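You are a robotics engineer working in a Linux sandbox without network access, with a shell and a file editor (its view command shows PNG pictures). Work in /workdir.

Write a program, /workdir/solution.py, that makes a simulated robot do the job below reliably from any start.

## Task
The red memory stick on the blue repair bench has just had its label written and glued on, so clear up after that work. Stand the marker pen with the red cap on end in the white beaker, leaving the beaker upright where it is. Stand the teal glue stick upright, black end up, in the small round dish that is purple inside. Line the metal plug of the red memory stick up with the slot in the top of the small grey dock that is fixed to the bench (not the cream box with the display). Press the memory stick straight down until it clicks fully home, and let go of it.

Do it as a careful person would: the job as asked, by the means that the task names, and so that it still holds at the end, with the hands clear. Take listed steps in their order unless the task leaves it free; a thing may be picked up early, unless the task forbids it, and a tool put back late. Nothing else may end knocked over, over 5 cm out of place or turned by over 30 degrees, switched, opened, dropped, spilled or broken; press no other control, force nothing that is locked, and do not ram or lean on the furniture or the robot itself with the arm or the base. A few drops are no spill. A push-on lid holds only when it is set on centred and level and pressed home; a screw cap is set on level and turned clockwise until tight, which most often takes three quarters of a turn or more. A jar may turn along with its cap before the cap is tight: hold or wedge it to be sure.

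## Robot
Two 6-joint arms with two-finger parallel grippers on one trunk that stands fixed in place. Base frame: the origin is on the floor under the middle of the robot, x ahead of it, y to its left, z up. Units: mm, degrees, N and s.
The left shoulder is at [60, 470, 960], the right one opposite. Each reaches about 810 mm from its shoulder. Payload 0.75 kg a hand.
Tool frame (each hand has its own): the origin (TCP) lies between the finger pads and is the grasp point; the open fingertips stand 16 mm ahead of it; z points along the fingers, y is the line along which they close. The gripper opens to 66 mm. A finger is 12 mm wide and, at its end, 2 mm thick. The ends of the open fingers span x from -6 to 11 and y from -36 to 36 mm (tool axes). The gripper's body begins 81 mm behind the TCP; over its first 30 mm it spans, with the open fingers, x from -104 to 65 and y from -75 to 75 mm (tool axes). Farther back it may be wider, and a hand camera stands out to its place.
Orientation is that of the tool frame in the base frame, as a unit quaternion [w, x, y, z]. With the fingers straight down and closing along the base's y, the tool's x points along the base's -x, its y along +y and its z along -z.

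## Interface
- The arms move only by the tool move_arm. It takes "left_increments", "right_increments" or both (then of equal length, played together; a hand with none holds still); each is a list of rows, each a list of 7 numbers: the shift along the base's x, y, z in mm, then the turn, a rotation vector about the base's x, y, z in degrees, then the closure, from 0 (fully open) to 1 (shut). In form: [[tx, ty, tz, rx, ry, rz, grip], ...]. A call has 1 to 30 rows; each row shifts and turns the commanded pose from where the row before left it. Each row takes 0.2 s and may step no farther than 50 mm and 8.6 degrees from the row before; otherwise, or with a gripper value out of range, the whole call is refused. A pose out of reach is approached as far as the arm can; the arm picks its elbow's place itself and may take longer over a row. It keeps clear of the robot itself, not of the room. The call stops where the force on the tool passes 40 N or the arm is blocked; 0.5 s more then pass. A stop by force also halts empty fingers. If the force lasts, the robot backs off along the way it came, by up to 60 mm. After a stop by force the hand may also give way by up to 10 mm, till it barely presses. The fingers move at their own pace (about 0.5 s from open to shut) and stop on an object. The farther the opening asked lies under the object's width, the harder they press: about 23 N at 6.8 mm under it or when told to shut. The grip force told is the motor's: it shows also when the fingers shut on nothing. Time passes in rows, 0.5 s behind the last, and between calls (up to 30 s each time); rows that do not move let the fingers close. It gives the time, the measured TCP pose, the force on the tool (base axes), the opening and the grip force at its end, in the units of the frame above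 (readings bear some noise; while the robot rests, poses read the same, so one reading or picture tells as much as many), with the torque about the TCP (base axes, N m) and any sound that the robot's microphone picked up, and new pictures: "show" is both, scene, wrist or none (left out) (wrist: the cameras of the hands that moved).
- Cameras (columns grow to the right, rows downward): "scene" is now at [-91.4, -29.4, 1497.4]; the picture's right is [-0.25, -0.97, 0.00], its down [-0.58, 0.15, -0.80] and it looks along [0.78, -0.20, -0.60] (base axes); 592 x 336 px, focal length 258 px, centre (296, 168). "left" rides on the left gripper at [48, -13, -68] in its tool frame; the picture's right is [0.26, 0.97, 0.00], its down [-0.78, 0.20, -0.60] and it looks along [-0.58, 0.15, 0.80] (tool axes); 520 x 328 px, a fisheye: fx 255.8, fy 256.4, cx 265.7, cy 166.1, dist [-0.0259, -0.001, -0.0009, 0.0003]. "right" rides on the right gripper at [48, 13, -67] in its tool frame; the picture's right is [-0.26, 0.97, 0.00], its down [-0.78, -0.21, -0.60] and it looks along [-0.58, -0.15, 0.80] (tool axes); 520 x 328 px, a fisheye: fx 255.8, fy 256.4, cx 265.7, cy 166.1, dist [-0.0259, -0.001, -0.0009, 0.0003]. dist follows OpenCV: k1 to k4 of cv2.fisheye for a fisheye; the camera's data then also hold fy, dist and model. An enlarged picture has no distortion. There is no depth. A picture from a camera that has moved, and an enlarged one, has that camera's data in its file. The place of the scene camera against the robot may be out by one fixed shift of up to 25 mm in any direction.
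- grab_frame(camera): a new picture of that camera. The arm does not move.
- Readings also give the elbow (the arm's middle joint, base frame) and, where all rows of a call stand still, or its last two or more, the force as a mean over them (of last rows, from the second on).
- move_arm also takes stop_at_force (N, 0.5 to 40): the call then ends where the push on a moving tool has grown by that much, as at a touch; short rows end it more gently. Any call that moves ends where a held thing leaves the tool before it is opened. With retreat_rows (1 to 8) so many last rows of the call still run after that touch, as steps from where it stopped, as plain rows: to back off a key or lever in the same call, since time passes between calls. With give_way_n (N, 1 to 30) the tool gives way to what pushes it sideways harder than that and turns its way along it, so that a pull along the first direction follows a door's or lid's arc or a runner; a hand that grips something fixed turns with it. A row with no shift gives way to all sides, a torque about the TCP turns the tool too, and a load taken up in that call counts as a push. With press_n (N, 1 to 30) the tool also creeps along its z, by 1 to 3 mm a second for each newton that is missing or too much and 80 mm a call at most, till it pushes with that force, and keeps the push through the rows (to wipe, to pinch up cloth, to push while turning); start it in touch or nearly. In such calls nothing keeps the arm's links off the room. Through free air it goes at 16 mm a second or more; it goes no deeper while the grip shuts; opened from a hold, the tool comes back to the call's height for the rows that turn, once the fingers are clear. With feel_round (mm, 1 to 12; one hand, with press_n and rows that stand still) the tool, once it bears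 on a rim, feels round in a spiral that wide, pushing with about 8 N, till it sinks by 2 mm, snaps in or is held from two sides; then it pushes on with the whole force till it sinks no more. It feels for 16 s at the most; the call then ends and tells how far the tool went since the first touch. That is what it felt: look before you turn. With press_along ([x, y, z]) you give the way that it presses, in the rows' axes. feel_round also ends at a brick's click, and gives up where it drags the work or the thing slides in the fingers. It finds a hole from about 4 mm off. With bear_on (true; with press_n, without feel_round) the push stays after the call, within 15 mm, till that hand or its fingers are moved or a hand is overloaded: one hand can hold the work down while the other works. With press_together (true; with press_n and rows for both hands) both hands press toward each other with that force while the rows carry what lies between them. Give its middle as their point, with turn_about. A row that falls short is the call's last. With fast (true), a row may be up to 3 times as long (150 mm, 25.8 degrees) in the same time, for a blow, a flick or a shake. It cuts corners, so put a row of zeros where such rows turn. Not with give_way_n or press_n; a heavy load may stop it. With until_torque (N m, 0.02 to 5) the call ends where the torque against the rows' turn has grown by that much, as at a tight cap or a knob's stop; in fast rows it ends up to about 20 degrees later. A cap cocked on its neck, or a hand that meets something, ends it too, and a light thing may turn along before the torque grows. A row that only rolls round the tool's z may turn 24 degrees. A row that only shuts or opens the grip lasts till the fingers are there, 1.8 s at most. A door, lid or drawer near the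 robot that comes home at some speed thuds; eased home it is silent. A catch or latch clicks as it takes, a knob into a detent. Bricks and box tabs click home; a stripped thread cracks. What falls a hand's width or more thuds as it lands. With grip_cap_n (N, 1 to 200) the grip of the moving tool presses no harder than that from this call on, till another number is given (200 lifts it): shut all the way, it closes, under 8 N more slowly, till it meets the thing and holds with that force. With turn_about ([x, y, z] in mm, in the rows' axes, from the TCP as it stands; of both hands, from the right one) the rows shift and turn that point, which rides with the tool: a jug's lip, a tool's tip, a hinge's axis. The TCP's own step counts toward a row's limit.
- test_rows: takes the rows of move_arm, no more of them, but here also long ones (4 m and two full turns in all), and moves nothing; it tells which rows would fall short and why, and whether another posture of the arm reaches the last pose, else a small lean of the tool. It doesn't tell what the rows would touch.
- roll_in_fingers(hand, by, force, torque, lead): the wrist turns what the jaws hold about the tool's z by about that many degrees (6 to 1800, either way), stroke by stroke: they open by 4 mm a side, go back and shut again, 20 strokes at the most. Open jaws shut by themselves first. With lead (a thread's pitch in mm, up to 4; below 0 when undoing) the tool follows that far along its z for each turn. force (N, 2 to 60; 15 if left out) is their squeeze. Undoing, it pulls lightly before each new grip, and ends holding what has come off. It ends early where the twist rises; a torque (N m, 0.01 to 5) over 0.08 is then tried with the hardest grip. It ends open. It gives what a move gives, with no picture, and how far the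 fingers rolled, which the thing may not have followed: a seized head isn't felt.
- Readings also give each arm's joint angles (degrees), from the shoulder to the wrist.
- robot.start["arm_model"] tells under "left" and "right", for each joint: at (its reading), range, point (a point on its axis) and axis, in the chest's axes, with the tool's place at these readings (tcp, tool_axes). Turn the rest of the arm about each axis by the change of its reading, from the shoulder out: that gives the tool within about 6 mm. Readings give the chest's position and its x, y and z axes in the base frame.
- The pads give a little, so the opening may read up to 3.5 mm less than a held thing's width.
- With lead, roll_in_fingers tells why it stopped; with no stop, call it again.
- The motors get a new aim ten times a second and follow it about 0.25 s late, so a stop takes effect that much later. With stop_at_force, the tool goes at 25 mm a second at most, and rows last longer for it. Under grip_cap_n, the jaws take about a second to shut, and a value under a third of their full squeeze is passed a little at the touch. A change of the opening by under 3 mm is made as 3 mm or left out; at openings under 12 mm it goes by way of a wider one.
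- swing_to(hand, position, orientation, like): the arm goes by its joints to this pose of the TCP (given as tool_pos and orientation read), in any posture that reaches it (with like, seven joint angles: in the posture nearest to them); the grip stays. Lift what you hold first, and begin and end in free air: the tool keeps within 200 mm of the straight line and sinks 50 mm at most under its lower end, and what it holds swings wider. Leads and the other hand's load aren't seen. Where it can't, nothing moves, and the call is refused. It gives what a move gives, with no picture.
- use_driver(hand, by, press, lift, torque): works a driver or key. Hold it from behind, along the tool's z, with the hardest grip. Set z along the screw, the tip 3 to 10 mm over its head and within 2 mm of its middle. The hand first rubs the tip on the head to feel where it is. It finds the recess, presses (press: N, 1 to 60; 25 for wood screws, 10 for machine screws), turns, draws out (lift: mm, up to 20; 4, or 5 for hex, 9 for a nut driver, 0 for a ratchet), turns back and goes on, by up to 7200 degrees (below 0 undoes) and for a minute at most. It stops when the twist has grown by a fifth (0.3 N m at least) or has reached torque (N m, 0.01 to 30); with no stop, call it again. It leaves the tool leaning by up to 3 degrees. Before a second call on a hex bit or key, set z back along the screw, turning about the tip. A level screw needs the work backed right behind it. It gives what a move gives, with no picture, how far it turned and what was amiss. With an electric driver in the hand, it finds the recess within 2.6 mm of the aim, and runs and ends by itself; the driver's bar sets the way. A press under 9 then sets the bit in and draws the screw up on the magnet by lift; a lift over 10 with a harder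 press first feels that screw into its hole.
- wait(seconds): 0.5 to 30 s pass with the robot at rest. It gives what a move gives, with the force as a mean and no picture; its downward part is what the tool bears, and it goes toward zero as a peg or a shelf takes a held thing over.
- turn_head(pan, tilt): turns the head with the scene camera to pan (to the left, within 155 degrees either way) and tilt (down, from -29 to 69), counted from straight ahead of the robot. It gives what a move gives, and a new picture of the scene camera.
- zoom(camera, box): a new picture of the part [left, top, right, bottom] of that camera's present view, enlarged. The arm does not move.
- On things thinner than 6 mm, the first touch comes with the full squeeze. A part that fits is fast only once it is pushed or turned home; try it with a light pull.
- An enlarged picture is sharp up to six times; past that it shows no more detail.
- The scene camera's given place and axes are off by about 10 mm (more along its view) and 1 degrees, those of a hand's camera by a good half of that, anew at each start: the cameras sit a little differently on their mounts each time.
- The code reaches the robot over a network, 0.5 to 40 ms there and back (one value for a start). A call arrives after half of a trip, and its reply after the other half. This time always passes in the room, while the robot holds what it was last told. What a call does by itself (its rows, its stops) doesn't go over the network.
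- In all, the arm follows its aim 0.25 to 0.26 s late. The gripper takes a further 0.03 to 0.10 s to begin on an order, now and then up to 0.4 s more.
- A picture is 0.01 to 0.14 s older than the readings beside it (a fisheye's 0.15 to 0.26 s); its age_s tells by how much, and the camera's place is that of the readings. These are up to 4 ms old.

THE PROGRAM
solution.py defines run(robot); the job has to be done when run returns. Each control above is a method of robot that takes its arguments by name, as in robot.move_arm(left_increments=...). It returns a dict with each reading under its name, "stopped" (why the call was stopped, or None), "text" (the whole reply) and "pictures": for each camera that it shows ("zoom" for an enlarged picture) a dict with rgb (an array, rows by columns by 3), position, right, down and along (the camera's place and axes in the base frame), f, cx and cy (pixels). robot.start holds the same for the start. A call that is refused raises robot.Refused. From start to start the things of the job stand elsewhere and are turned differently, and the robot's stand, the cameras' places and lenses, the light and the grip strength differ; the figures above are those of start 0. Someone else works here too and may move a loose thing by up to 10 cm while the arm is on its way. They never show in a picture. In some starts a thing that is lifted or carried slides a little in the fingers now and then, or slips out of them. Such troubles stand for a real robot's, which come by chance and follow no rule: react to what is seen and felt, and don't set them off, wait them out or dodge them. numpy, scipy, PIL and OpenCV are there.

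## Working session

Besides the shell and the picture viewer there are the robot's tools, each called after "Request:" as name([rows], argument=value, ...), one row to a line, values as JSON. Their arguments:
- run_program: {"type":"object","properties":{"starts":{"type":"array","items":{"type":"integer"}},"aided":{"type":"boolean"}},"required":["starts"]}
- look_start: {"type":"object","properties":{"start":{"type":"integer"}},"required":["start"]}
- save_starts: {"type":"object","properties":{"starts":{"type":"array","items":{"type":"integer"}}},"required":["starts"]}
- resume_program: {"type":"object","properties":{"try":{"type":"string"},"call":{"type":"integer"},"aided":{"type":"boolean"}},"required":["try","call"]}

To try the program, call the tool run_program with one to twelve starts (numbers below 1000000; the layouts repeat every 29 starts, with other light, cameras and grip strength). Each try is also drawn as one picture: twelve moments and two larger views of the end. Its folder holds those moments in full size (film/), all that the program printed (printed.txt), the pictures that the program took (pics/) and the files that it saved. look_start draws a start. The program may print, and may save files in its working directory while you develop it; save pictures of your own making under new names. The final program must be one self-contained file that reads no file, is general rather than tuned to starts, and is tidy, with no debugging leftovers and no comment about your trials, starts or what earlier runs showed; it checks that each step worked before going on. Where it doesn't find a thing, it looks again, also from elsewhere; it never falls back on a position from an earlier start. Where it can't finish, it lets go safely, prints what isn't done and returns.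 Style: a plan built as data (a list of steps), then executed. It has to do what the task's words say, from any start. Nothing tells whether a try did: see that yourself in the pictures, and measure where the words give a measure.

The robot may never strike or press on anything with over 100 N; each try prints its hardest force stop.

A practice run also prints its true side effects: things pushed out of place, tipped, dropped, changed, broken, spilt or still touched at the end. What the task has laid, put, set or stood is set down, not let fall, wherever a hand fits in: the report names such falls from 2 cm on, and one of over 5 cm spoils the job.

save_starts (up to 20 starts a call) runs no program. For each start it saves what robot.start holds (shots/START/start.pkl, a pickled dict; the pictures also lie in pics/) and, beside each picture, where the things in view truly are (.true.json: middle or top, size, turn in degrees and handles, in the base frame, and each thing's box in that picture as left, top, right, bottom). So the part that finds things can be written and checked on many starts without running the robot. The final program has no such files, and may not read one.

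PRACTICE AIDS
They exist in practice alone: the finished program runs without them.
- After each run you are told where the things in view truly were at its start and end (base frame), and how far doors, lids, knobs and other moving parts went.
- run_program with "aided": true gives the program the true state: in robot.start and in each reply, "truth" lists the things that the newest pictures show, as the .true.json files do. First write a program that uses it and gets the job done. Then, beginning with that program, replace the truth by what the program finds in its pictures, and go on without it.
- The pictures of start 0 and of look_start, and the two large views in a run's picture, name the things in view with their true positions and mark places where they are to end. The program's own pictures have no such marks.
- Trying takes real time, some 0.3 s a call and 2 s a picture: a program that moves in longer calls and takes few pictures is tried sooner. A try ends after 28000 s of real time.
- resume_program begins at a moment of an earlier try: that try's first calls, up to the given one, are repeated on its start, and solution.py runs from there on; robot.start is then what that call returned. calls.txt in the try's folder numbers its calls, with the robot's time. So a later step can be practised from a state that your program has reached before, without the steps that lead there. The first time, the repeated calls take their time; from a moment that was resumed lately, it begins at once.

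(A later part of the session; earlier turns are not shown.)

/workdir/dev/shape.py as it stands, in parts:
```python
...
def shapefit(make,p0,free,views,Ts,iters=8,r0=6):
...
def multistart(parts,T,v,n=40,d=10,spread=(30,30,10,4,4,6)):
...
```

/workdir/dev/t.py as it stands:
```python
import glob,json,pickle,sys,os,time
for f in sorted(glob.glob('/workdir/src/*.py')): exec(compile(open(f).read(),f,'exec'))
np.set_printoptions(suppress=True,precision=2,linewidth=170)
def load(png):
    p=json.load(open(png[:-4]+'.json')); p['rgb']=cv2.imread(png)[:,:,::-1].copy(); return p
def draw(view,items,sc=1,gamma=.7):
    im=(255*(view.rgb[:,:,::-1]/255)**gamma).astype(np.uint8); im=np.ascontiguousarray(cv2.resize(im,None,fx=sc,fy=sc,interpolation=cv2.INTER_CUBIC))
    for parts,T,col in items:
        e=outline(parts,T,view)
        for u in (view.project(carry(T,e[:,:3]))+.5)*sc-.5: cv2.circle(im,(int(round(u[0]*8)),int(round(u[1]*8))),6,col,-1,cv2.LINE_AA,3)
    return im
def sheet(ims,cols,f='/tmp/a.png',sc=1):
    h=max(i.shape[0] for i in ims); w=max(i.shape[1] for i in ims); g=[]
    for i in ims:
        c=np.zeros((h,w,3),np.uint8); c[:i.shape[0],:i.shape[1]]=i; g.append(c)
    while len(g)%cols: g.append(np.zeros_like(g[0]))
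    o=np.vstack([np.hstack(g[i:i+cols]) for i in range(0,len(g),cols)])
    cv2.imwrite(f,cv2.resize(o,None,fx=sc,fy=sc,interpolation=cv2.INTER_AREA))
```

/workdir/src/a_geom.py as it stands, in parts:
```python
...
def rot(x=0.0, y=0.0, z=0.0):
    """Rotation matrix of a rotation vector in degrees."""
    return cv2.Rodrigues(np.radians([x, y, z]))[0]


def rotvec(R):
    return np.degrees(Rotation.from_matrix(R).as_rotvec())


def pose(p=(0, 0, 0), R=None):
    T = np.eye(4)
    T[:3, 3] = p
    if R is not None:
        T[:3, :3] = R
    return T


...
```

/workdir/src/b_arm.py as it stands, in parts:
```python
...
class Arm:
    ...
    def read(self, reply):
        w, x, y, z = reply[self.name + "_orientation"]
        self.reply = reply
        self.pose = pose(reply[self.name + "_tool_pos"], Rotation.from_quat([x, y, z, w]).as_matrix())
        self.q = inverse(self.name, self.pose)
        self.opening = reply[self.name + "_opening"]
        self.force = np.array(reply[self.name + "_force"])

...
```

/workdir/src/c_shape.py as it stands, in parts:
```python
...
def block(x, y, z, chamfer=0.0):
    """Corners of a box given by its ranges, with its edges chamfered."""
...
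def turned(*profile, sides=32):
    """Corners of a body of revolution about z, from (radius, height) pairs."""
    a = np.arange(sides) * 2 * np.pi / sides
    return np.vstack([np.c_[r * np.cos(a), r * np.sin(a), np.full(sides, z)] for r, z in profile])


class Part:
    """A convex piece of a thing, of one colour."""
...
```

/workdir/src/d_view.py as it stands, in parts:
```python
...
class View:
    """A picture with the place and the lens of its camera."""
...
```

View /tmp/a.png

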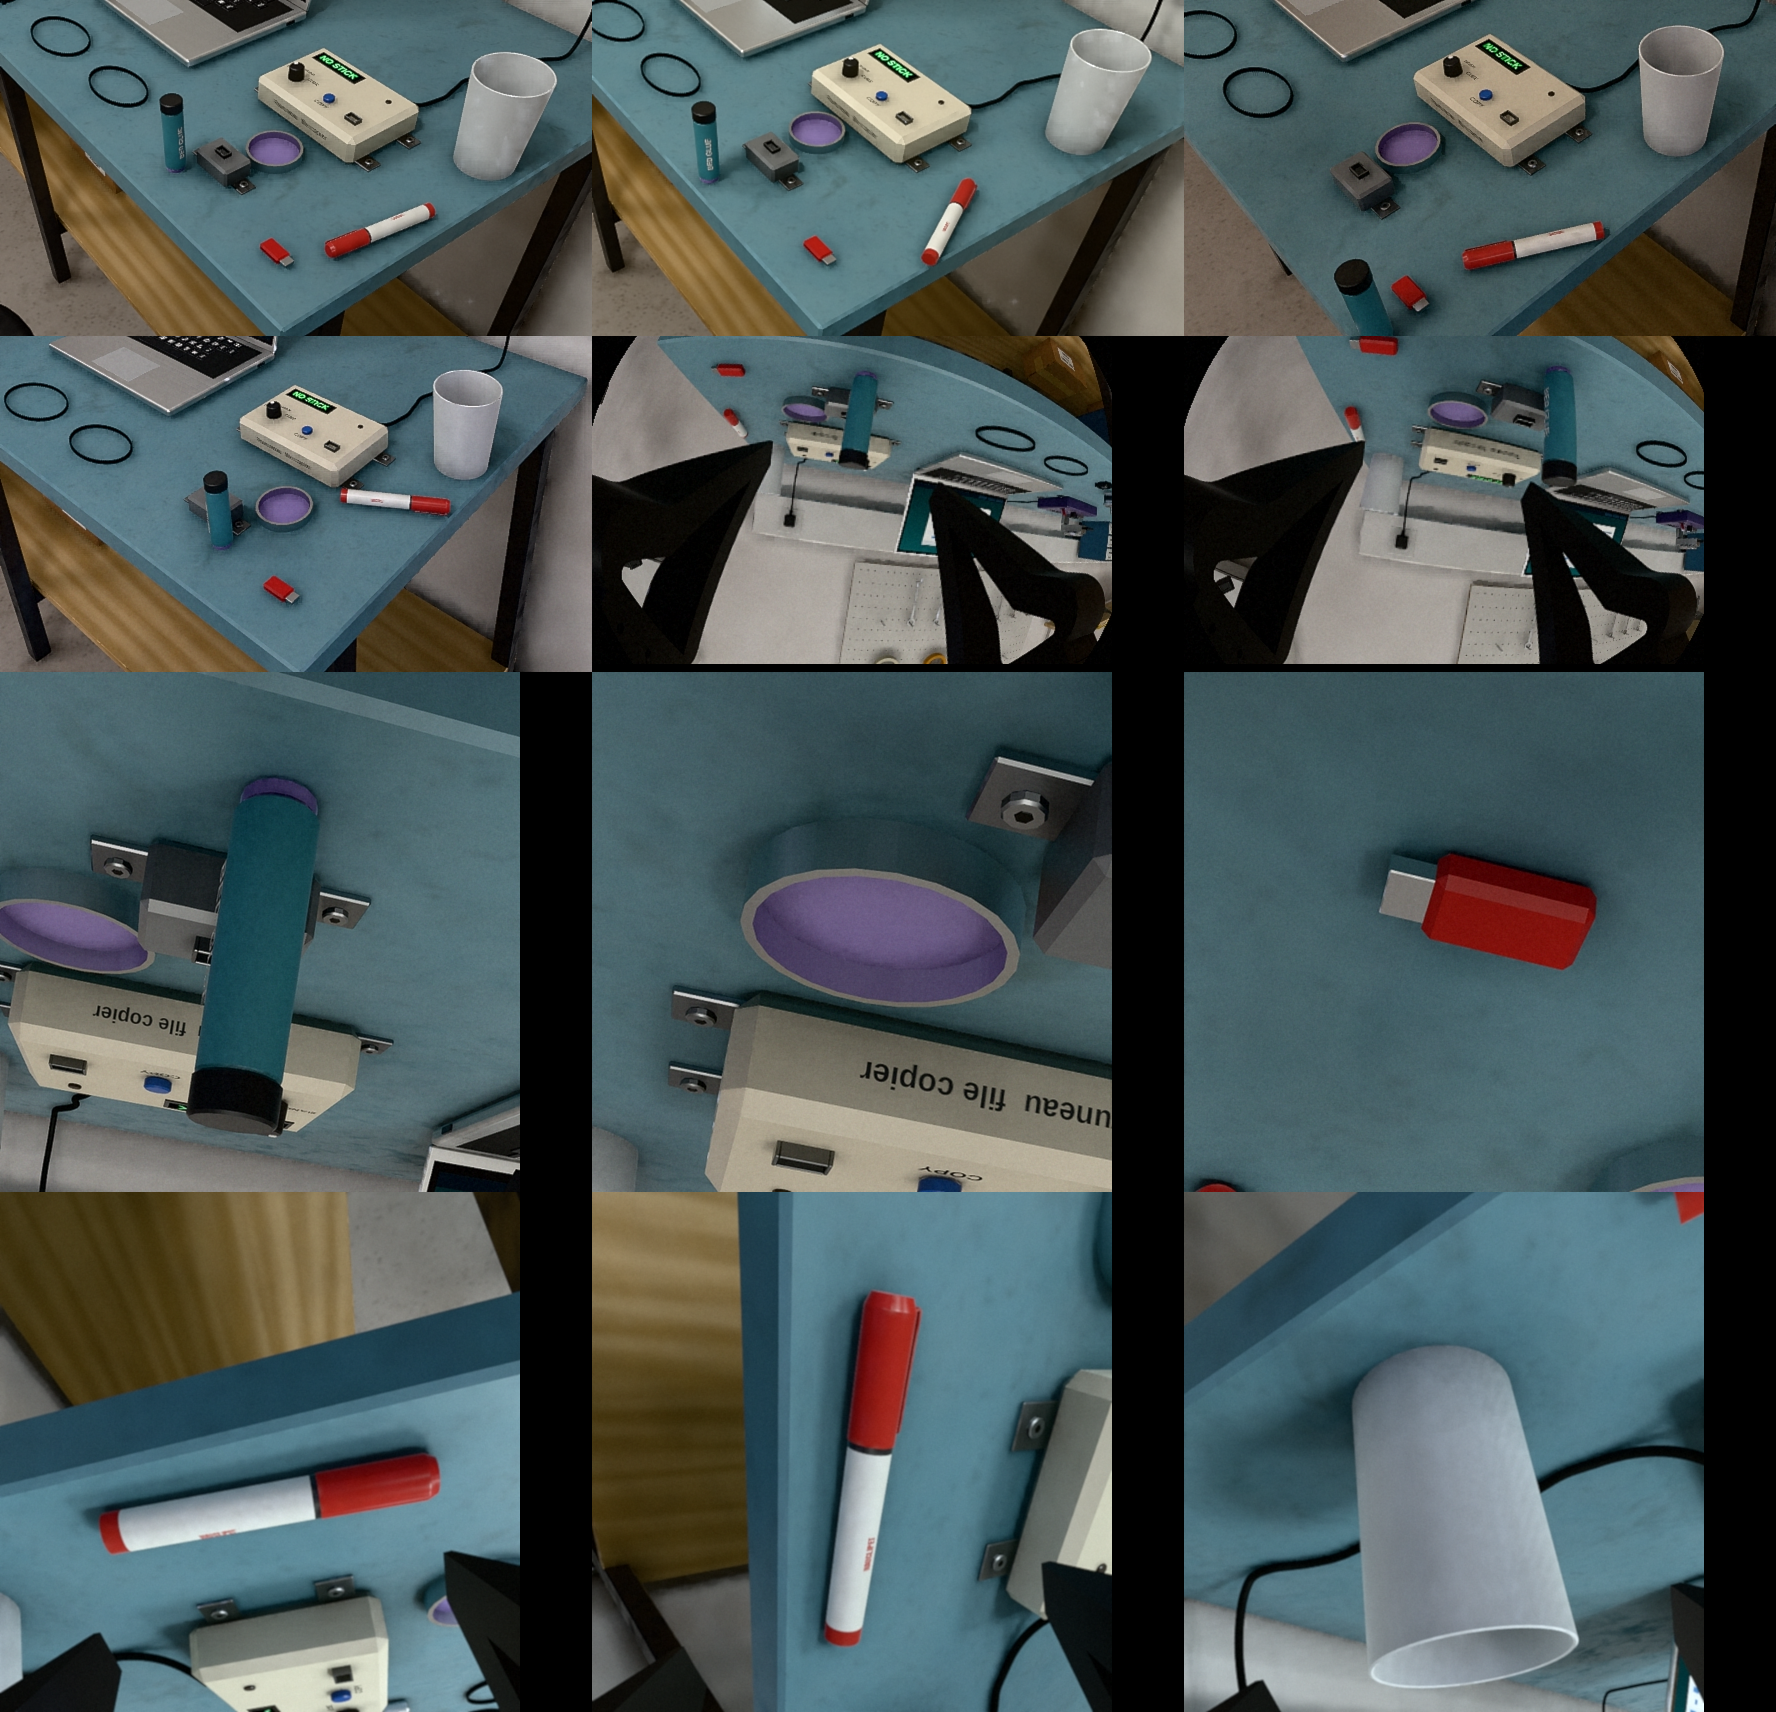

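```bash
cd /workdir; cat > dev/shape2.py <<'E'
exec(open('/workdir/dev/shape.py').read().split("if __name__")[0])
def P(C,raw): return C if raw else [Part('grey',c) for c in C]
def pen(r=8,e=7,w=84,c0=86,rc=9,tp=131,rt=7.5,L=135,raw=False):
    return P([turned((r,0),(r,e)),turned((r,e),(r,w)),turned((rc,c0),(rc,tp),(rt,L))],raw)
def glue(rf=11,f=5,r=12.5,c0=85,rc=13.2,H=98,raw=False):
    return P([turned((rf,0),(rf,f)),turned((r,f),(r,c0)),turned((rc,c0),(rc,H))],raw)
def dish(r=35,H=12,ri=32,raw=False):
    return P([turned((r,0),(r,H)),turned((ri,H-.2),(ri,H+.05))],raw)
def beaker(r0=33,r=43,H=120,raw=False):
    return P([turned((r0,0),(r,H))],raw)
def writer(L=75,W=50,H=40,c=6,raw=False):
    return P([block((-L,L),(-W,W),(0,H),c)],raw)
def truepose(name,t):
    c=np.array(t['centre'])
    if name=='marker pen':
        R=rot(z=t['yaw'])@rot(y=90); return pose(c-67.5*R[:,2],R)
    return pose([c[0],c[1],900],rot(z=t['yaw']))
ims=[]
import inspect
for name,mk,free in (('marker pen',pen,['r','e','w','c0','rc','tp','rt']),('bed glue dauber',glue,['rf','f','r','c0','rc']),('glue dish',dish,['H','ri']),('rinsing beaker',beaker,['r0','r']),('writer',writer,['L','W','c'])):
    V=[];Ts=[];T0s=[]
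    for s in (3,12,20,23):
        o=pickle.load(open(f'runs/010_start{s}/out.pkl','rb')); tr={t['name']:t for t in o[0]['truth']}
        for e in o:
            if e['tag']==name and e['cam']!='scene' or name=='writer' and e['tag'] in('all','glue dish'):
                v=View(e['pic'])
                T0=truepose(name,tr[name]) if name!='writer' else pose(np.array(tr['memory stick dock']['centre'])*[1,1,0]+[113,-113,900],rot(z=45))
                T,g=multistart(mk(),T0,v,n=25,spread=(30,30,10,3,3,3)); print(name,s,round(g,2),T[:3,3]-T0[:3,3],rotvec(T[:3,:3]@T0[:3,:3].T))
                if g>.33: V.append(v);Ts.append(T)
    p0={k:v.default for k,v in inspect.signature(mk).parameters.items() if k!='raw'}
    p,Ts=shapefit(mk,p0,free,V,Ts,r0=9)
    ims+=[draw(v,[(mk(**p),T,(0,255,255))]) for v,T in list(zip(V,Ts))[-2:]]
sheet(ims,4,sc=.72)
E
time python3 dev/shape2.py
```

```text
marker pen 3 0.63 [-2.67  7.66  0.18] [ 2.    2.1  -0.24]
marker pen 3 0.7 [-3.31  6.37  5.2 ] [-1.63 -1.43 -4.09]
marker pen 12 0.83 [  0.88 -12.28   2.79] [0.6  1.91 3.72]
marker pen 12 0.64 [ -7.01 -10.21   3.59] [-0.2  -0.26  0.57]
marker pen 20 0.7 [6.29 2.47 4.46] [ 1.21  1.56 -1.33]
marker pen 20 0.59 [10.41 -0.44 -7.21] [ 1.13  1.26 -0.39]
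marker pen 23 0.67 [-3.46 -8.56  5.36] [ 0.31  0.76 -2.39]
marker pen 23 0.73 [-7.2  -8.62  8.94] [ 1.12  2.97 -1.08]
{'r': 8.69, 'e': 7.77, 'w': 86.03, 'c0': 88.31, 'rc': 9.15, 'tp': 131.27, 'rt': 6.57, 'L': 135.0} rms 0.57
bed glue dauber 3 0.61 [-24.17   9.1    1.05] [ 5.89  4.04 -0.24]
bed glue dauber 12 0.53 [0.98 1.31 3.22] [-2.02 -4.16 -0.28]
bed glue dauber 20 0.7 [-4.28 -2.66 -2.13] [-3.01  1.    0.9 ]
bed glue dauber 23 0.7 [0.36 3.28 3.29] [-2.99 -1.31 -0.11]
{'rf': 11.79, 'f': 5.24, 'r': 12.84, 'c0': 86.37, 'rc': 13.15, 'H': 98.0} rms 0.7
glue dish 3 0.19 [ 5.21 21.79  7.33] [-1.    1.09 -0.12]
glue dish 12 0.22 [  7.63 -14.41  -4.22] [ 5.43 -2.07 -0.35]
glue dish 20 0.86 [ 0.36  5.77 -9.81] [-0.4   2.8   0.04]
glue dish 23 0.82 [-1.23  1.76  1.5 ] [-2.17  0.63 -0.26]
{'r': 35.0, 'H': 11.91, 'ri': 31.86} rms 0.31
rinsing beaker 3 0.66 [-4.6  10.26  4.89] [ 2.76  0.18 -0.23]
rinsing beaker 12 0.65 [-2.38 -3.54 -3.84] [-1.15  0.45 -2.07]
rinsing beaker 20 0.42 [-2.92 -2.39 -2.96] [0.38 4.19 0.07]
rinsing beaker 23 0.65 [-4.41  2.33 -0.78] [ 1.33  1.93 -0.35]
{'r0': 36.32, 'r': 44.46, 'H': 120.0} rms 0.37
writer 3 0.35 [19.63  9.59  1.28] [ 1.76 -2.32 -2.67]
writer 3 0.63 [-29.51   8.47   2.29] [-1.73 -5.13 -2.64]
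writer 12 0.51 [16.76  7.93  3.85] [-3.21 -2.5  -1.27]
writer 12 0.2 [-30.42   1.94   2.07] [ 0.22 -2.78  1.14]
writer 20 0.42 [19.29 12.34 -1.46] [-0.68  0.06 -0.23]
writer 20 0.57 [-12.83  17.33   1.89] [-5.83 -2.75  0.99]
writer 23 0.62 [ 23.29  -2.88 -10.97] [-1.53  2.05 -1.46]
writer 23 0.57 [-21.57   4.2   17.88] [-7.4  -4.51  0.85]
{'L': 76.66, 'W': 46.91, 'H': 40.0, 'c': 6.0} rms 0.66
real	0m30.361s
user	0m37.214s
sys	0m0.156s
```

View /tmp/a.png

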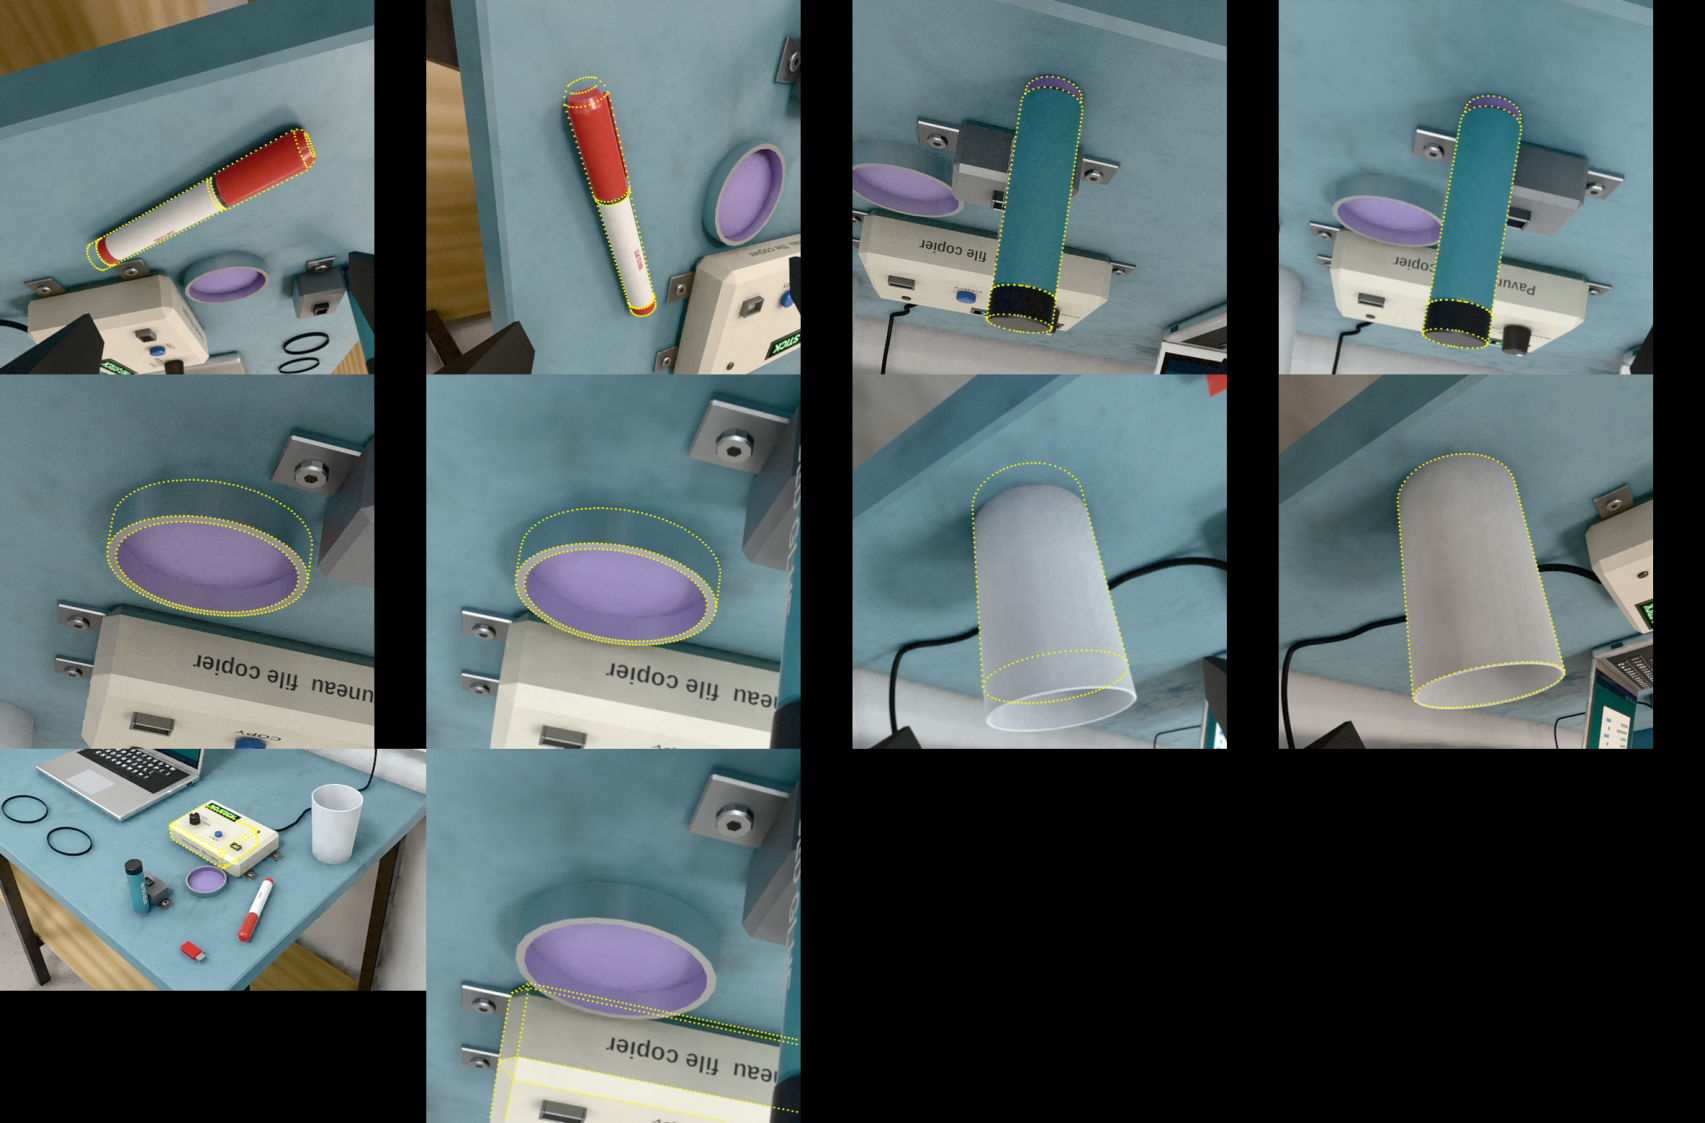

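```bash
cd /workdir; cat > /tmp/c.py <<'E'
exec(open('/workdir/dev/t.py').read())
from dev.plt import Fig
def bench(rgb):
    l=np.log(cv2.blur(rgb.astype(np.float32),(5,5))+4); a=l[...,0]-l[...,1]; b=l[...,2]-l[...,1]
    m=(a<-.12)&(a>-.75)&(b>-.15)&(b<.35)&(l[...,1]>3.5)
    return np.median(l[m],0),m.mean()
for s in range(0,29,2):
    d=pickle.load(open(f'shots/{s}/start.pkl','rb'))['pictures']
    l,f=bench(d['scene']['rgb']); print(s,np.exp(l).round(),(l-l[1]).round(2),end=' | ')
print()
ims=[]
for s in (3,12,20,22,23,26):
    o=pickle.load(open(f'runs/010_start{s}/out.pkl','rb'))
    print(s,[ (e['cam'][0],*(lambda l:(int(np.exp(l[1])),round(float(l[0]-l[1]),2),round(float(l[2]-l[1]),2)))(bench(e['pic']['rgb'])[0])) for e in o[:1]+o[4:]])
    if s in (20,22,23):
      for e in (o[0],o[5]):
        rgb=e['pic']['rgb']; l=np.log(cv2.GaussianBlur(rgb.astype(np.float32),(0,0),1)+4)-bench(rgb)[0]
        a=l[...,0]-l[...,1]; b=l[...,2]-l[...,1]; L=l[...,1]
        def cm(x,lo,hi): return cv2.applyColorMap(np.clip((x-lo)/(hi-lo)*255,0,255).astype(np.uint8),cv2.COLORMAP_TURBO)
        ims+=[cv2.resize(i,(440,int(440*i.shape[0]/i.shape[1])))[:330] for i in (cm(a,-.8,.8),cm(b,-.4,.4),cm(L,-1.5,1.5))]
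sheet(ims[:18],6,sc=.67)
E
PYTHONPATH=/workdir python3 /tmp/c.py
```

```text
Traceback (most recent call last):
  File "/tmp/c.py", line 1, in <module>
    exec(open('/workdir/dev/t.py').read())
    ~~~~^^^^^^^^^^^^^^^^^^^^^^^^^^^^^^^^^^
  File "<string>", line 2, in <module>
  File "/workdir/src/a_geom.py", line 3, in <module>
    import cv2
ModuleNotFoundError: No module named 'cv2'
```

View /tmp/a.png

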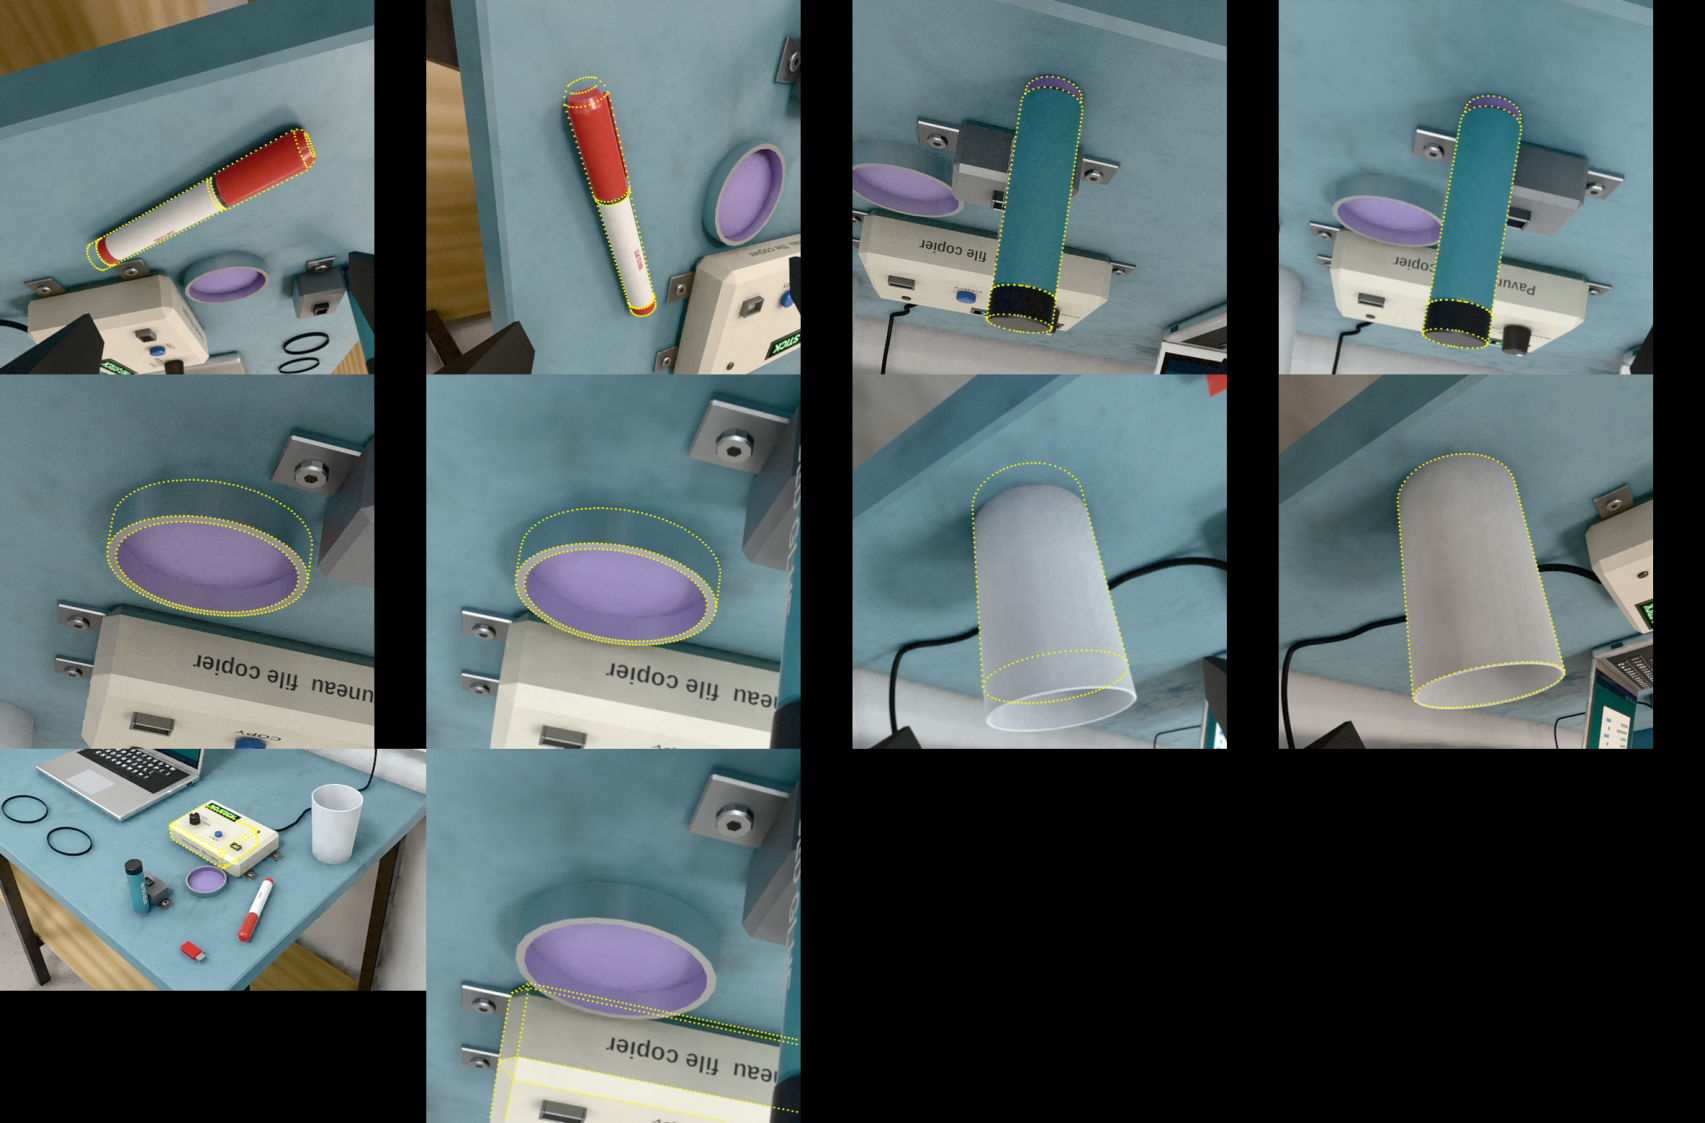

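```bash
cd /workdir && ls -la . src dev runs | head -120 && cat src/a_geom.py src/b_arm.py
```

```text
.:
total 56
drwxr-xr-x  8 agent agent  4096 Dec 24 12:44 .
drwxr-xr-x 22 root  root   4096 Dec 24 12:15 ..
drwxr-xr-x  2 agent agent  4096 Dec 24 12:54 dev
-rw-r--r--  1 agent agent   690 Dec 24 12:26 mont.py
drwxr-xr-x  2 agent agent  4096 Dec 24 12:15 pics
drwxr-xr-x 17 agent agent  4096 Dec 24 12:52 runs
drwxr-xr-x 31 agent agent  4096 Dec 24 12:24 shots
-rw-r--r--  1 agent agent 18219 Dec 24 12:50 solution.py
drwxr-xr-x  2 agent agent  4096 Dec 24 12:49 src
drwxr-xr-x  3 agent agent  4096 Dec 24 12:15 start0

dev:
total 60
drwxr-xr-x 2 agent agent 4096 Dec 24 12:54 .
drwxr-xr-x 8 agent agent 4096 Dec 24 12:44 ..
-rw-r--r-- 1 agent agent 1849 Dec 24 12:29 e1.py
-rw-r--r-- 1 agent agent 1361 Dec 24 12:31 e2.py
-rw-r--r-- 1 agent agent 1354 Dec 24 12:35 e3.py
-rw-r--r-- 1 agent agent 1274 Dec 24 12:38 e4.py
-rw-r--r-- 1 agent agent 2866 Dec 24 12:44 e5.py
-rw-r--r-- 1 agent agent 2163 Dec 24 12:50 e6.py
-rw-r--r-- 1 agent agent  610 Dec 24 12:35 lay.py
-rw-r--r-- 1 agent agent 3165 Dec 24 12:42 lib.py
-rwxr-xr-x 1 agent agent   62 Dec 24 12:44 mk.sh
-rw-r--r-- 1 agent agent  925 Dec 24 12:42 plt.py
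-rw-r--r-- 1 agent agent 3245 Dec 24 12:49 shape.py
-rw-r--r-- 1 agent agent 2022 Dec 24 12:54 shape2.py
-rw-r--r-- 1 agent agent 1109 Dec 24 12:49 t.py

runs:
total 68
drwxr-xr-x 17 agent agent 4096 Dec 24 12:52 .
drwxr-xr-x  8 agent agent 4096 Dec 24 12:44 ..
drwxr-xr-x  3 agent agent 4096 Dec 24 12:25 003_start1
drwxr-xr-x  4 agent agent 4096 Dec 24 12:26 004_start0
drwxr-xr-x  4 agent agent 4096 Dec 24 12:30 005_start16
drwxr-xr-x  4 agent agent 4096 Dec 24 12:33 006_start16
drwxr-xr-x  4 agent agent 4096 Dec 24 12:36 007_start16
drwxr-xr-x  4 agent agent 4096 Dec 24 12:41 008_start16
drwxr-xr-x  4 agent agent 4096 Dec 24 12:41 008_start3
drwxr-xr-x  4 agent agent 4096 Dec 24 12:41 008_start5
drwxr-xr-x  4 agent agent 4096 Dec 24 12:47 009_start17
drwxr-xr-x  4 agent agent 4096 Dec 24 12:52 010_start12
drwxr-xr-x  4 agent agent 4096 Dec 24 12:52 010_start20
drwxr-xr-x  4 agent agent 4096 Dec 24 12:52 010_start22
drwxr-xr-x  4 agent agent 4096 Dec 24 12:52 010_start23
drwxr-xr-x  4 agent agent 4096 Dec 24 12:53 010_start26
drwxr-xr-x  4 agent agent 4096 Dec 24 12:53 010_start3

src:
total 32
drwxr-xr-x 2 agent agent 4096 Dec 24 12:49 .
drwxr-xr-x 8 agent agent 4096 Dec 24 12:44 ..
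-rw-r--r-- 1 agent agent 1631 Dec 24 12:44 a_geom.py
-rw-r--r-- 1 agent agent 5476 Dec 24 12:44 b_arm.py
-rw-r--r-- 1 agent agent 2661 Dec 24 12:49 c_shape.py
-rw-r--r-- 1 agent agent 6288 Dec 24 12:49 d_view.py
import itertools

import cv2
import numpy as np
from scipy.optimize import least_squares
from scipy.spatial import ConvexHull
from scipy.spatial.transform import Rotation

# ---------------------------------------------------------------- geometry

UP = np.array([0.0, 0.0, 1.0])


def unit(v):
    v = np.asarray(v, float)
    return v / (np.linalg.norm(v, axis=-1, keepdims=True) + 1e-12)


def rot(x=0.0, y=0.0, z=0.0):
    """Rotation matrix of a rotation vector in degrees."""
    return cv2.Rodrigues(np.radians([x, y, z]))[0]


def rotvec(R):
    return np.degrees(Rotation.from_matrix(R).as_rotvec())


def pose(p=(0, 0, 0), R=None):
    T = np.eye(4)
    T[:3, 3] = p
    if R is not None:
        T[:3, :3] = R
    return T


def inv(T):
    return pose(-T[:3, :3].T @ T[:3, 3], T[:3, :3].T)


def carry(T, points):
    return np.asarray(points, float) @ T[:3, :3].T + T[:3, 3]


def shifted(T, by):
    return pose(by) @ T


def raised(T, height):
    return shifted(T, UP * height)


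def angle(a, b):
    return np.degrees(np.arccos(np.clip(unit(a) @ unit(b), -1, 1)))


def heading(v):
    return np.degrees(np.arctan2(v[1], v[0]))


def turn_onto(a, b):
    """The smallest rotation that takes direction a to direction b."""
    return rot(*(unit(np.cross(a, b)) * angle(a, b)))


def between(A, B, s):
    turn = rotvec(B[:3, :3] @ A[:3, :3].T)
    return pose(A[:3, 3] + s * (B[:3, 3] - A[:3, 3]), rot(*(s * turn)) @ A[:3, :3])


def leaning(towards, tilt, spin=0.0):
    """Tool axes with the fingers leaning from straight down towards a heading."""
    return rot(z=towards) @ rot(y=180.0 - tilt) @ rot(z=spin)


# -------------------------------------------------------------------- arms

SIDE = {"left": 1, "right": -1}
UPPER_ARM, FOREARM, HAND_LENGTH, ARM_OFFSET = 305.9, 300.0, 200.0, 11.2
JOINT_LOW = np.array([-120.0, -95.0, 24.0, -165.0, 9.0, -168.0])
JOINT_HIGH = np.array([120.0, 66.0, 165.0, 165.0, 121.0, 168.0])
PLAY = np.array([0.2, 1.8, 0.6, 0.1, 0.35, 0.1])   # dead band of each joint's friction
FULL_OPENING = 66.0


class Trouble(Exception):
    """A step did not work out; it may be tried again."""


def shoulder(hand):
    return np.array([60.0, 470.0 * SIDE[hand], 960.0])


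def elbow(hand, q):
    link = rot(z=-SIDE[hand] * q[0]) @ rot(y=q[1] + ARM_OFFSET)
    return shoulder(hand) + UPPER_ARM * link[:, 2]


def forward(hand, q):
    s = SIDE[hand]
    fore = rot(z=-s * q[0]) @ rot(y=q[1] + q[2])
    R = fore @ rot(z=-s * q[3]) @ rot(y=q[4]) @ rot(z=-s * q[5])
    return pose(elbow(hand, q) + FOREARM * fore[:, 2] + HAND_LENGTH * R[:, 2], R)


def inverse(hand, T):
    """Joint angles for a tool pose, elbow up; the arm is straight where it is too far."""
    s = SIDE[hand]
    w = T[:3, 3] - HAND_LENGTH * T[:3, 2] - shoulder(hand)
    cosine = (w @ w - UPPER_ARM ** 2 - FOREARM ** 2) / (2 * UPPER_ARM * FOREARM)
    bend = np.arccos(np.clip(cosine, -1, 1))
    lift = np.degrees(np.arctan2(np.hypot(w[0], w[1]), w[2])
                      - np.arctan2(FOREARM * np.sin(bend), UPPER_ARM + FOREARM * np.cos(bend)))
    bend = np.degrees(bend)
    M = (rot(z=heading(w)) @ rot(y=lift + bend)).T @ T[:3, :3]
    return np.array([-s * heading(w), lift - ARM_OFFSET, bend + ARM_OFFSET, -s * heading(M[:, 2]),
                     angle(M[:, 2], UP), -s * heading((-M[2, 0], M[2, 1]))])


def joint_room(q):
    """Degrees left to the nearest end of a joint's useful range."""
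    return min((q - JOINT_LOW).min(), (JOINT_HIGH - q).min())


class Arm:
    """One arm, with the friction of its joints taken up in the commands."""

    def __init__(self, robot, name):
        self.robot, self.name = robot, name
        self.read(robot.start)
        self.home = self.q.copy()
        self.grip = 1.0 - self.opening / FULL_OPENING
        self.anchor()

    def anchor(self):
        self.command = self.q.copy()
        self.lag = -PLAY / 2

    def read(self, reply):
        w, x, y, z = reply[self.name + "_orientation"]
        self.reply = reply
        self.pose = pose(reply[self.name + "_tool_pos"], Rotation.from_quat([x, y, z, w]).as_matrix())
        self.q = inverse(self.name, self.pose)
        self.opening = reply[self.name + "_opening"]
        self.force = np.array(reply[self.name + "_force"])

    def send(self, commands, **options):
        """Plays joint commands, one to a row, cut up where a row would be too long."""
        rows, last = [], forward(self.name, self.command)
        for q in commands:
            T = forward(self.name, q)
            step = np.r_[T[:3, 3] - last[:3, 3], rotvec(T[:3, :3] @ last[:3, :3].T)]
            n = 1 + int(max(np.linalg.norm(step[:3]) / 48, np.linalg.norm(step[3:]) / 8.4))
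            rows += [[*map(float, step / n), float(np.clip(self.grip, 0, 1))]] * n
            last = T
        self.command = np.array(commands[-1])
        for i in range(0, len(rows), 30):
            self.read(self.robot.move_arm(**{self.name + "_increments": rows[i:i + 30]}, **options))
            if self.reply["stopped"]:
                self.anchor()
                raise Trouble(f"the {self.name} arm was stopped: {self.reply['stopped']}")

    def follow(self, path, rest=1, free=True):
        """Moves through joint postures. In free air it learns how far the joints lag."""
        before, at, command, commands = self.q, self.q, self.command, []
        for q in path:
            ahead, back = q - self.lag, q - self.lag - PLAY
            command = np.where(q - at > 0.02, ahead, np.where(q - at < -0.02, back, np.clip(command, back, ahead)))
            commands.append(command)
            before, at = at, q
        start = self.q
        self.send(commands + commands[-1:] * rest)
        if free:
            lag = self.q - self.command
            moved = np.abs(self.q - start) > 0.06
            self.lag = np.clip(self.lag, lag - PLAY, lag)
            self.lag = np.where(moved & (command == ahead), lag, np.where(moved & (command == back), lag - PLAY, self.lag))

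    def line(self, T, step=12.0, free=True):
        """Moves the tool straight to a pose."""
        n = 1 + int(max(np.linalg.norm(T[:3, 3] - self.pose[:3, 3]) / step, gap(self.pose, T)[1] / 4))
        self.follow([inverse(self.name, between(self.pose, T, i / n)) for i in range(1, n + 1)], free=free)

    def settle(self, T, within=1.5, tries=5):
        for _ in range(tries):
            if gap(self.pose, T)[0] < within:
                break
            self.line(T)

    def sweep(self, postures):
        """Moves by the joints through the postures given."""
        path, at = [], self.q
        for q in postures:
            n = 1 + int(np.abs((q - at) / [3.5, 3.5, 4.5, 7, 6, 7]).max())
            path += [at + (q - at) * i / n for i in range(1, n + 1)]
            at = q
        self.follow(path)

    def set_opening(self, opening, **options):
        self.grip = 1.0 - opening / FULL_OPENING
        self.send([self.command] * 3, **options)


def gap(A, B):
    """Distance and angle between two poses."""
    return np.linalg.norm(A[:3, 3] - B[:3, 3]), np.linalg.norm(rotvec(A[:3, :3] @ B[:3, :3].T))
```

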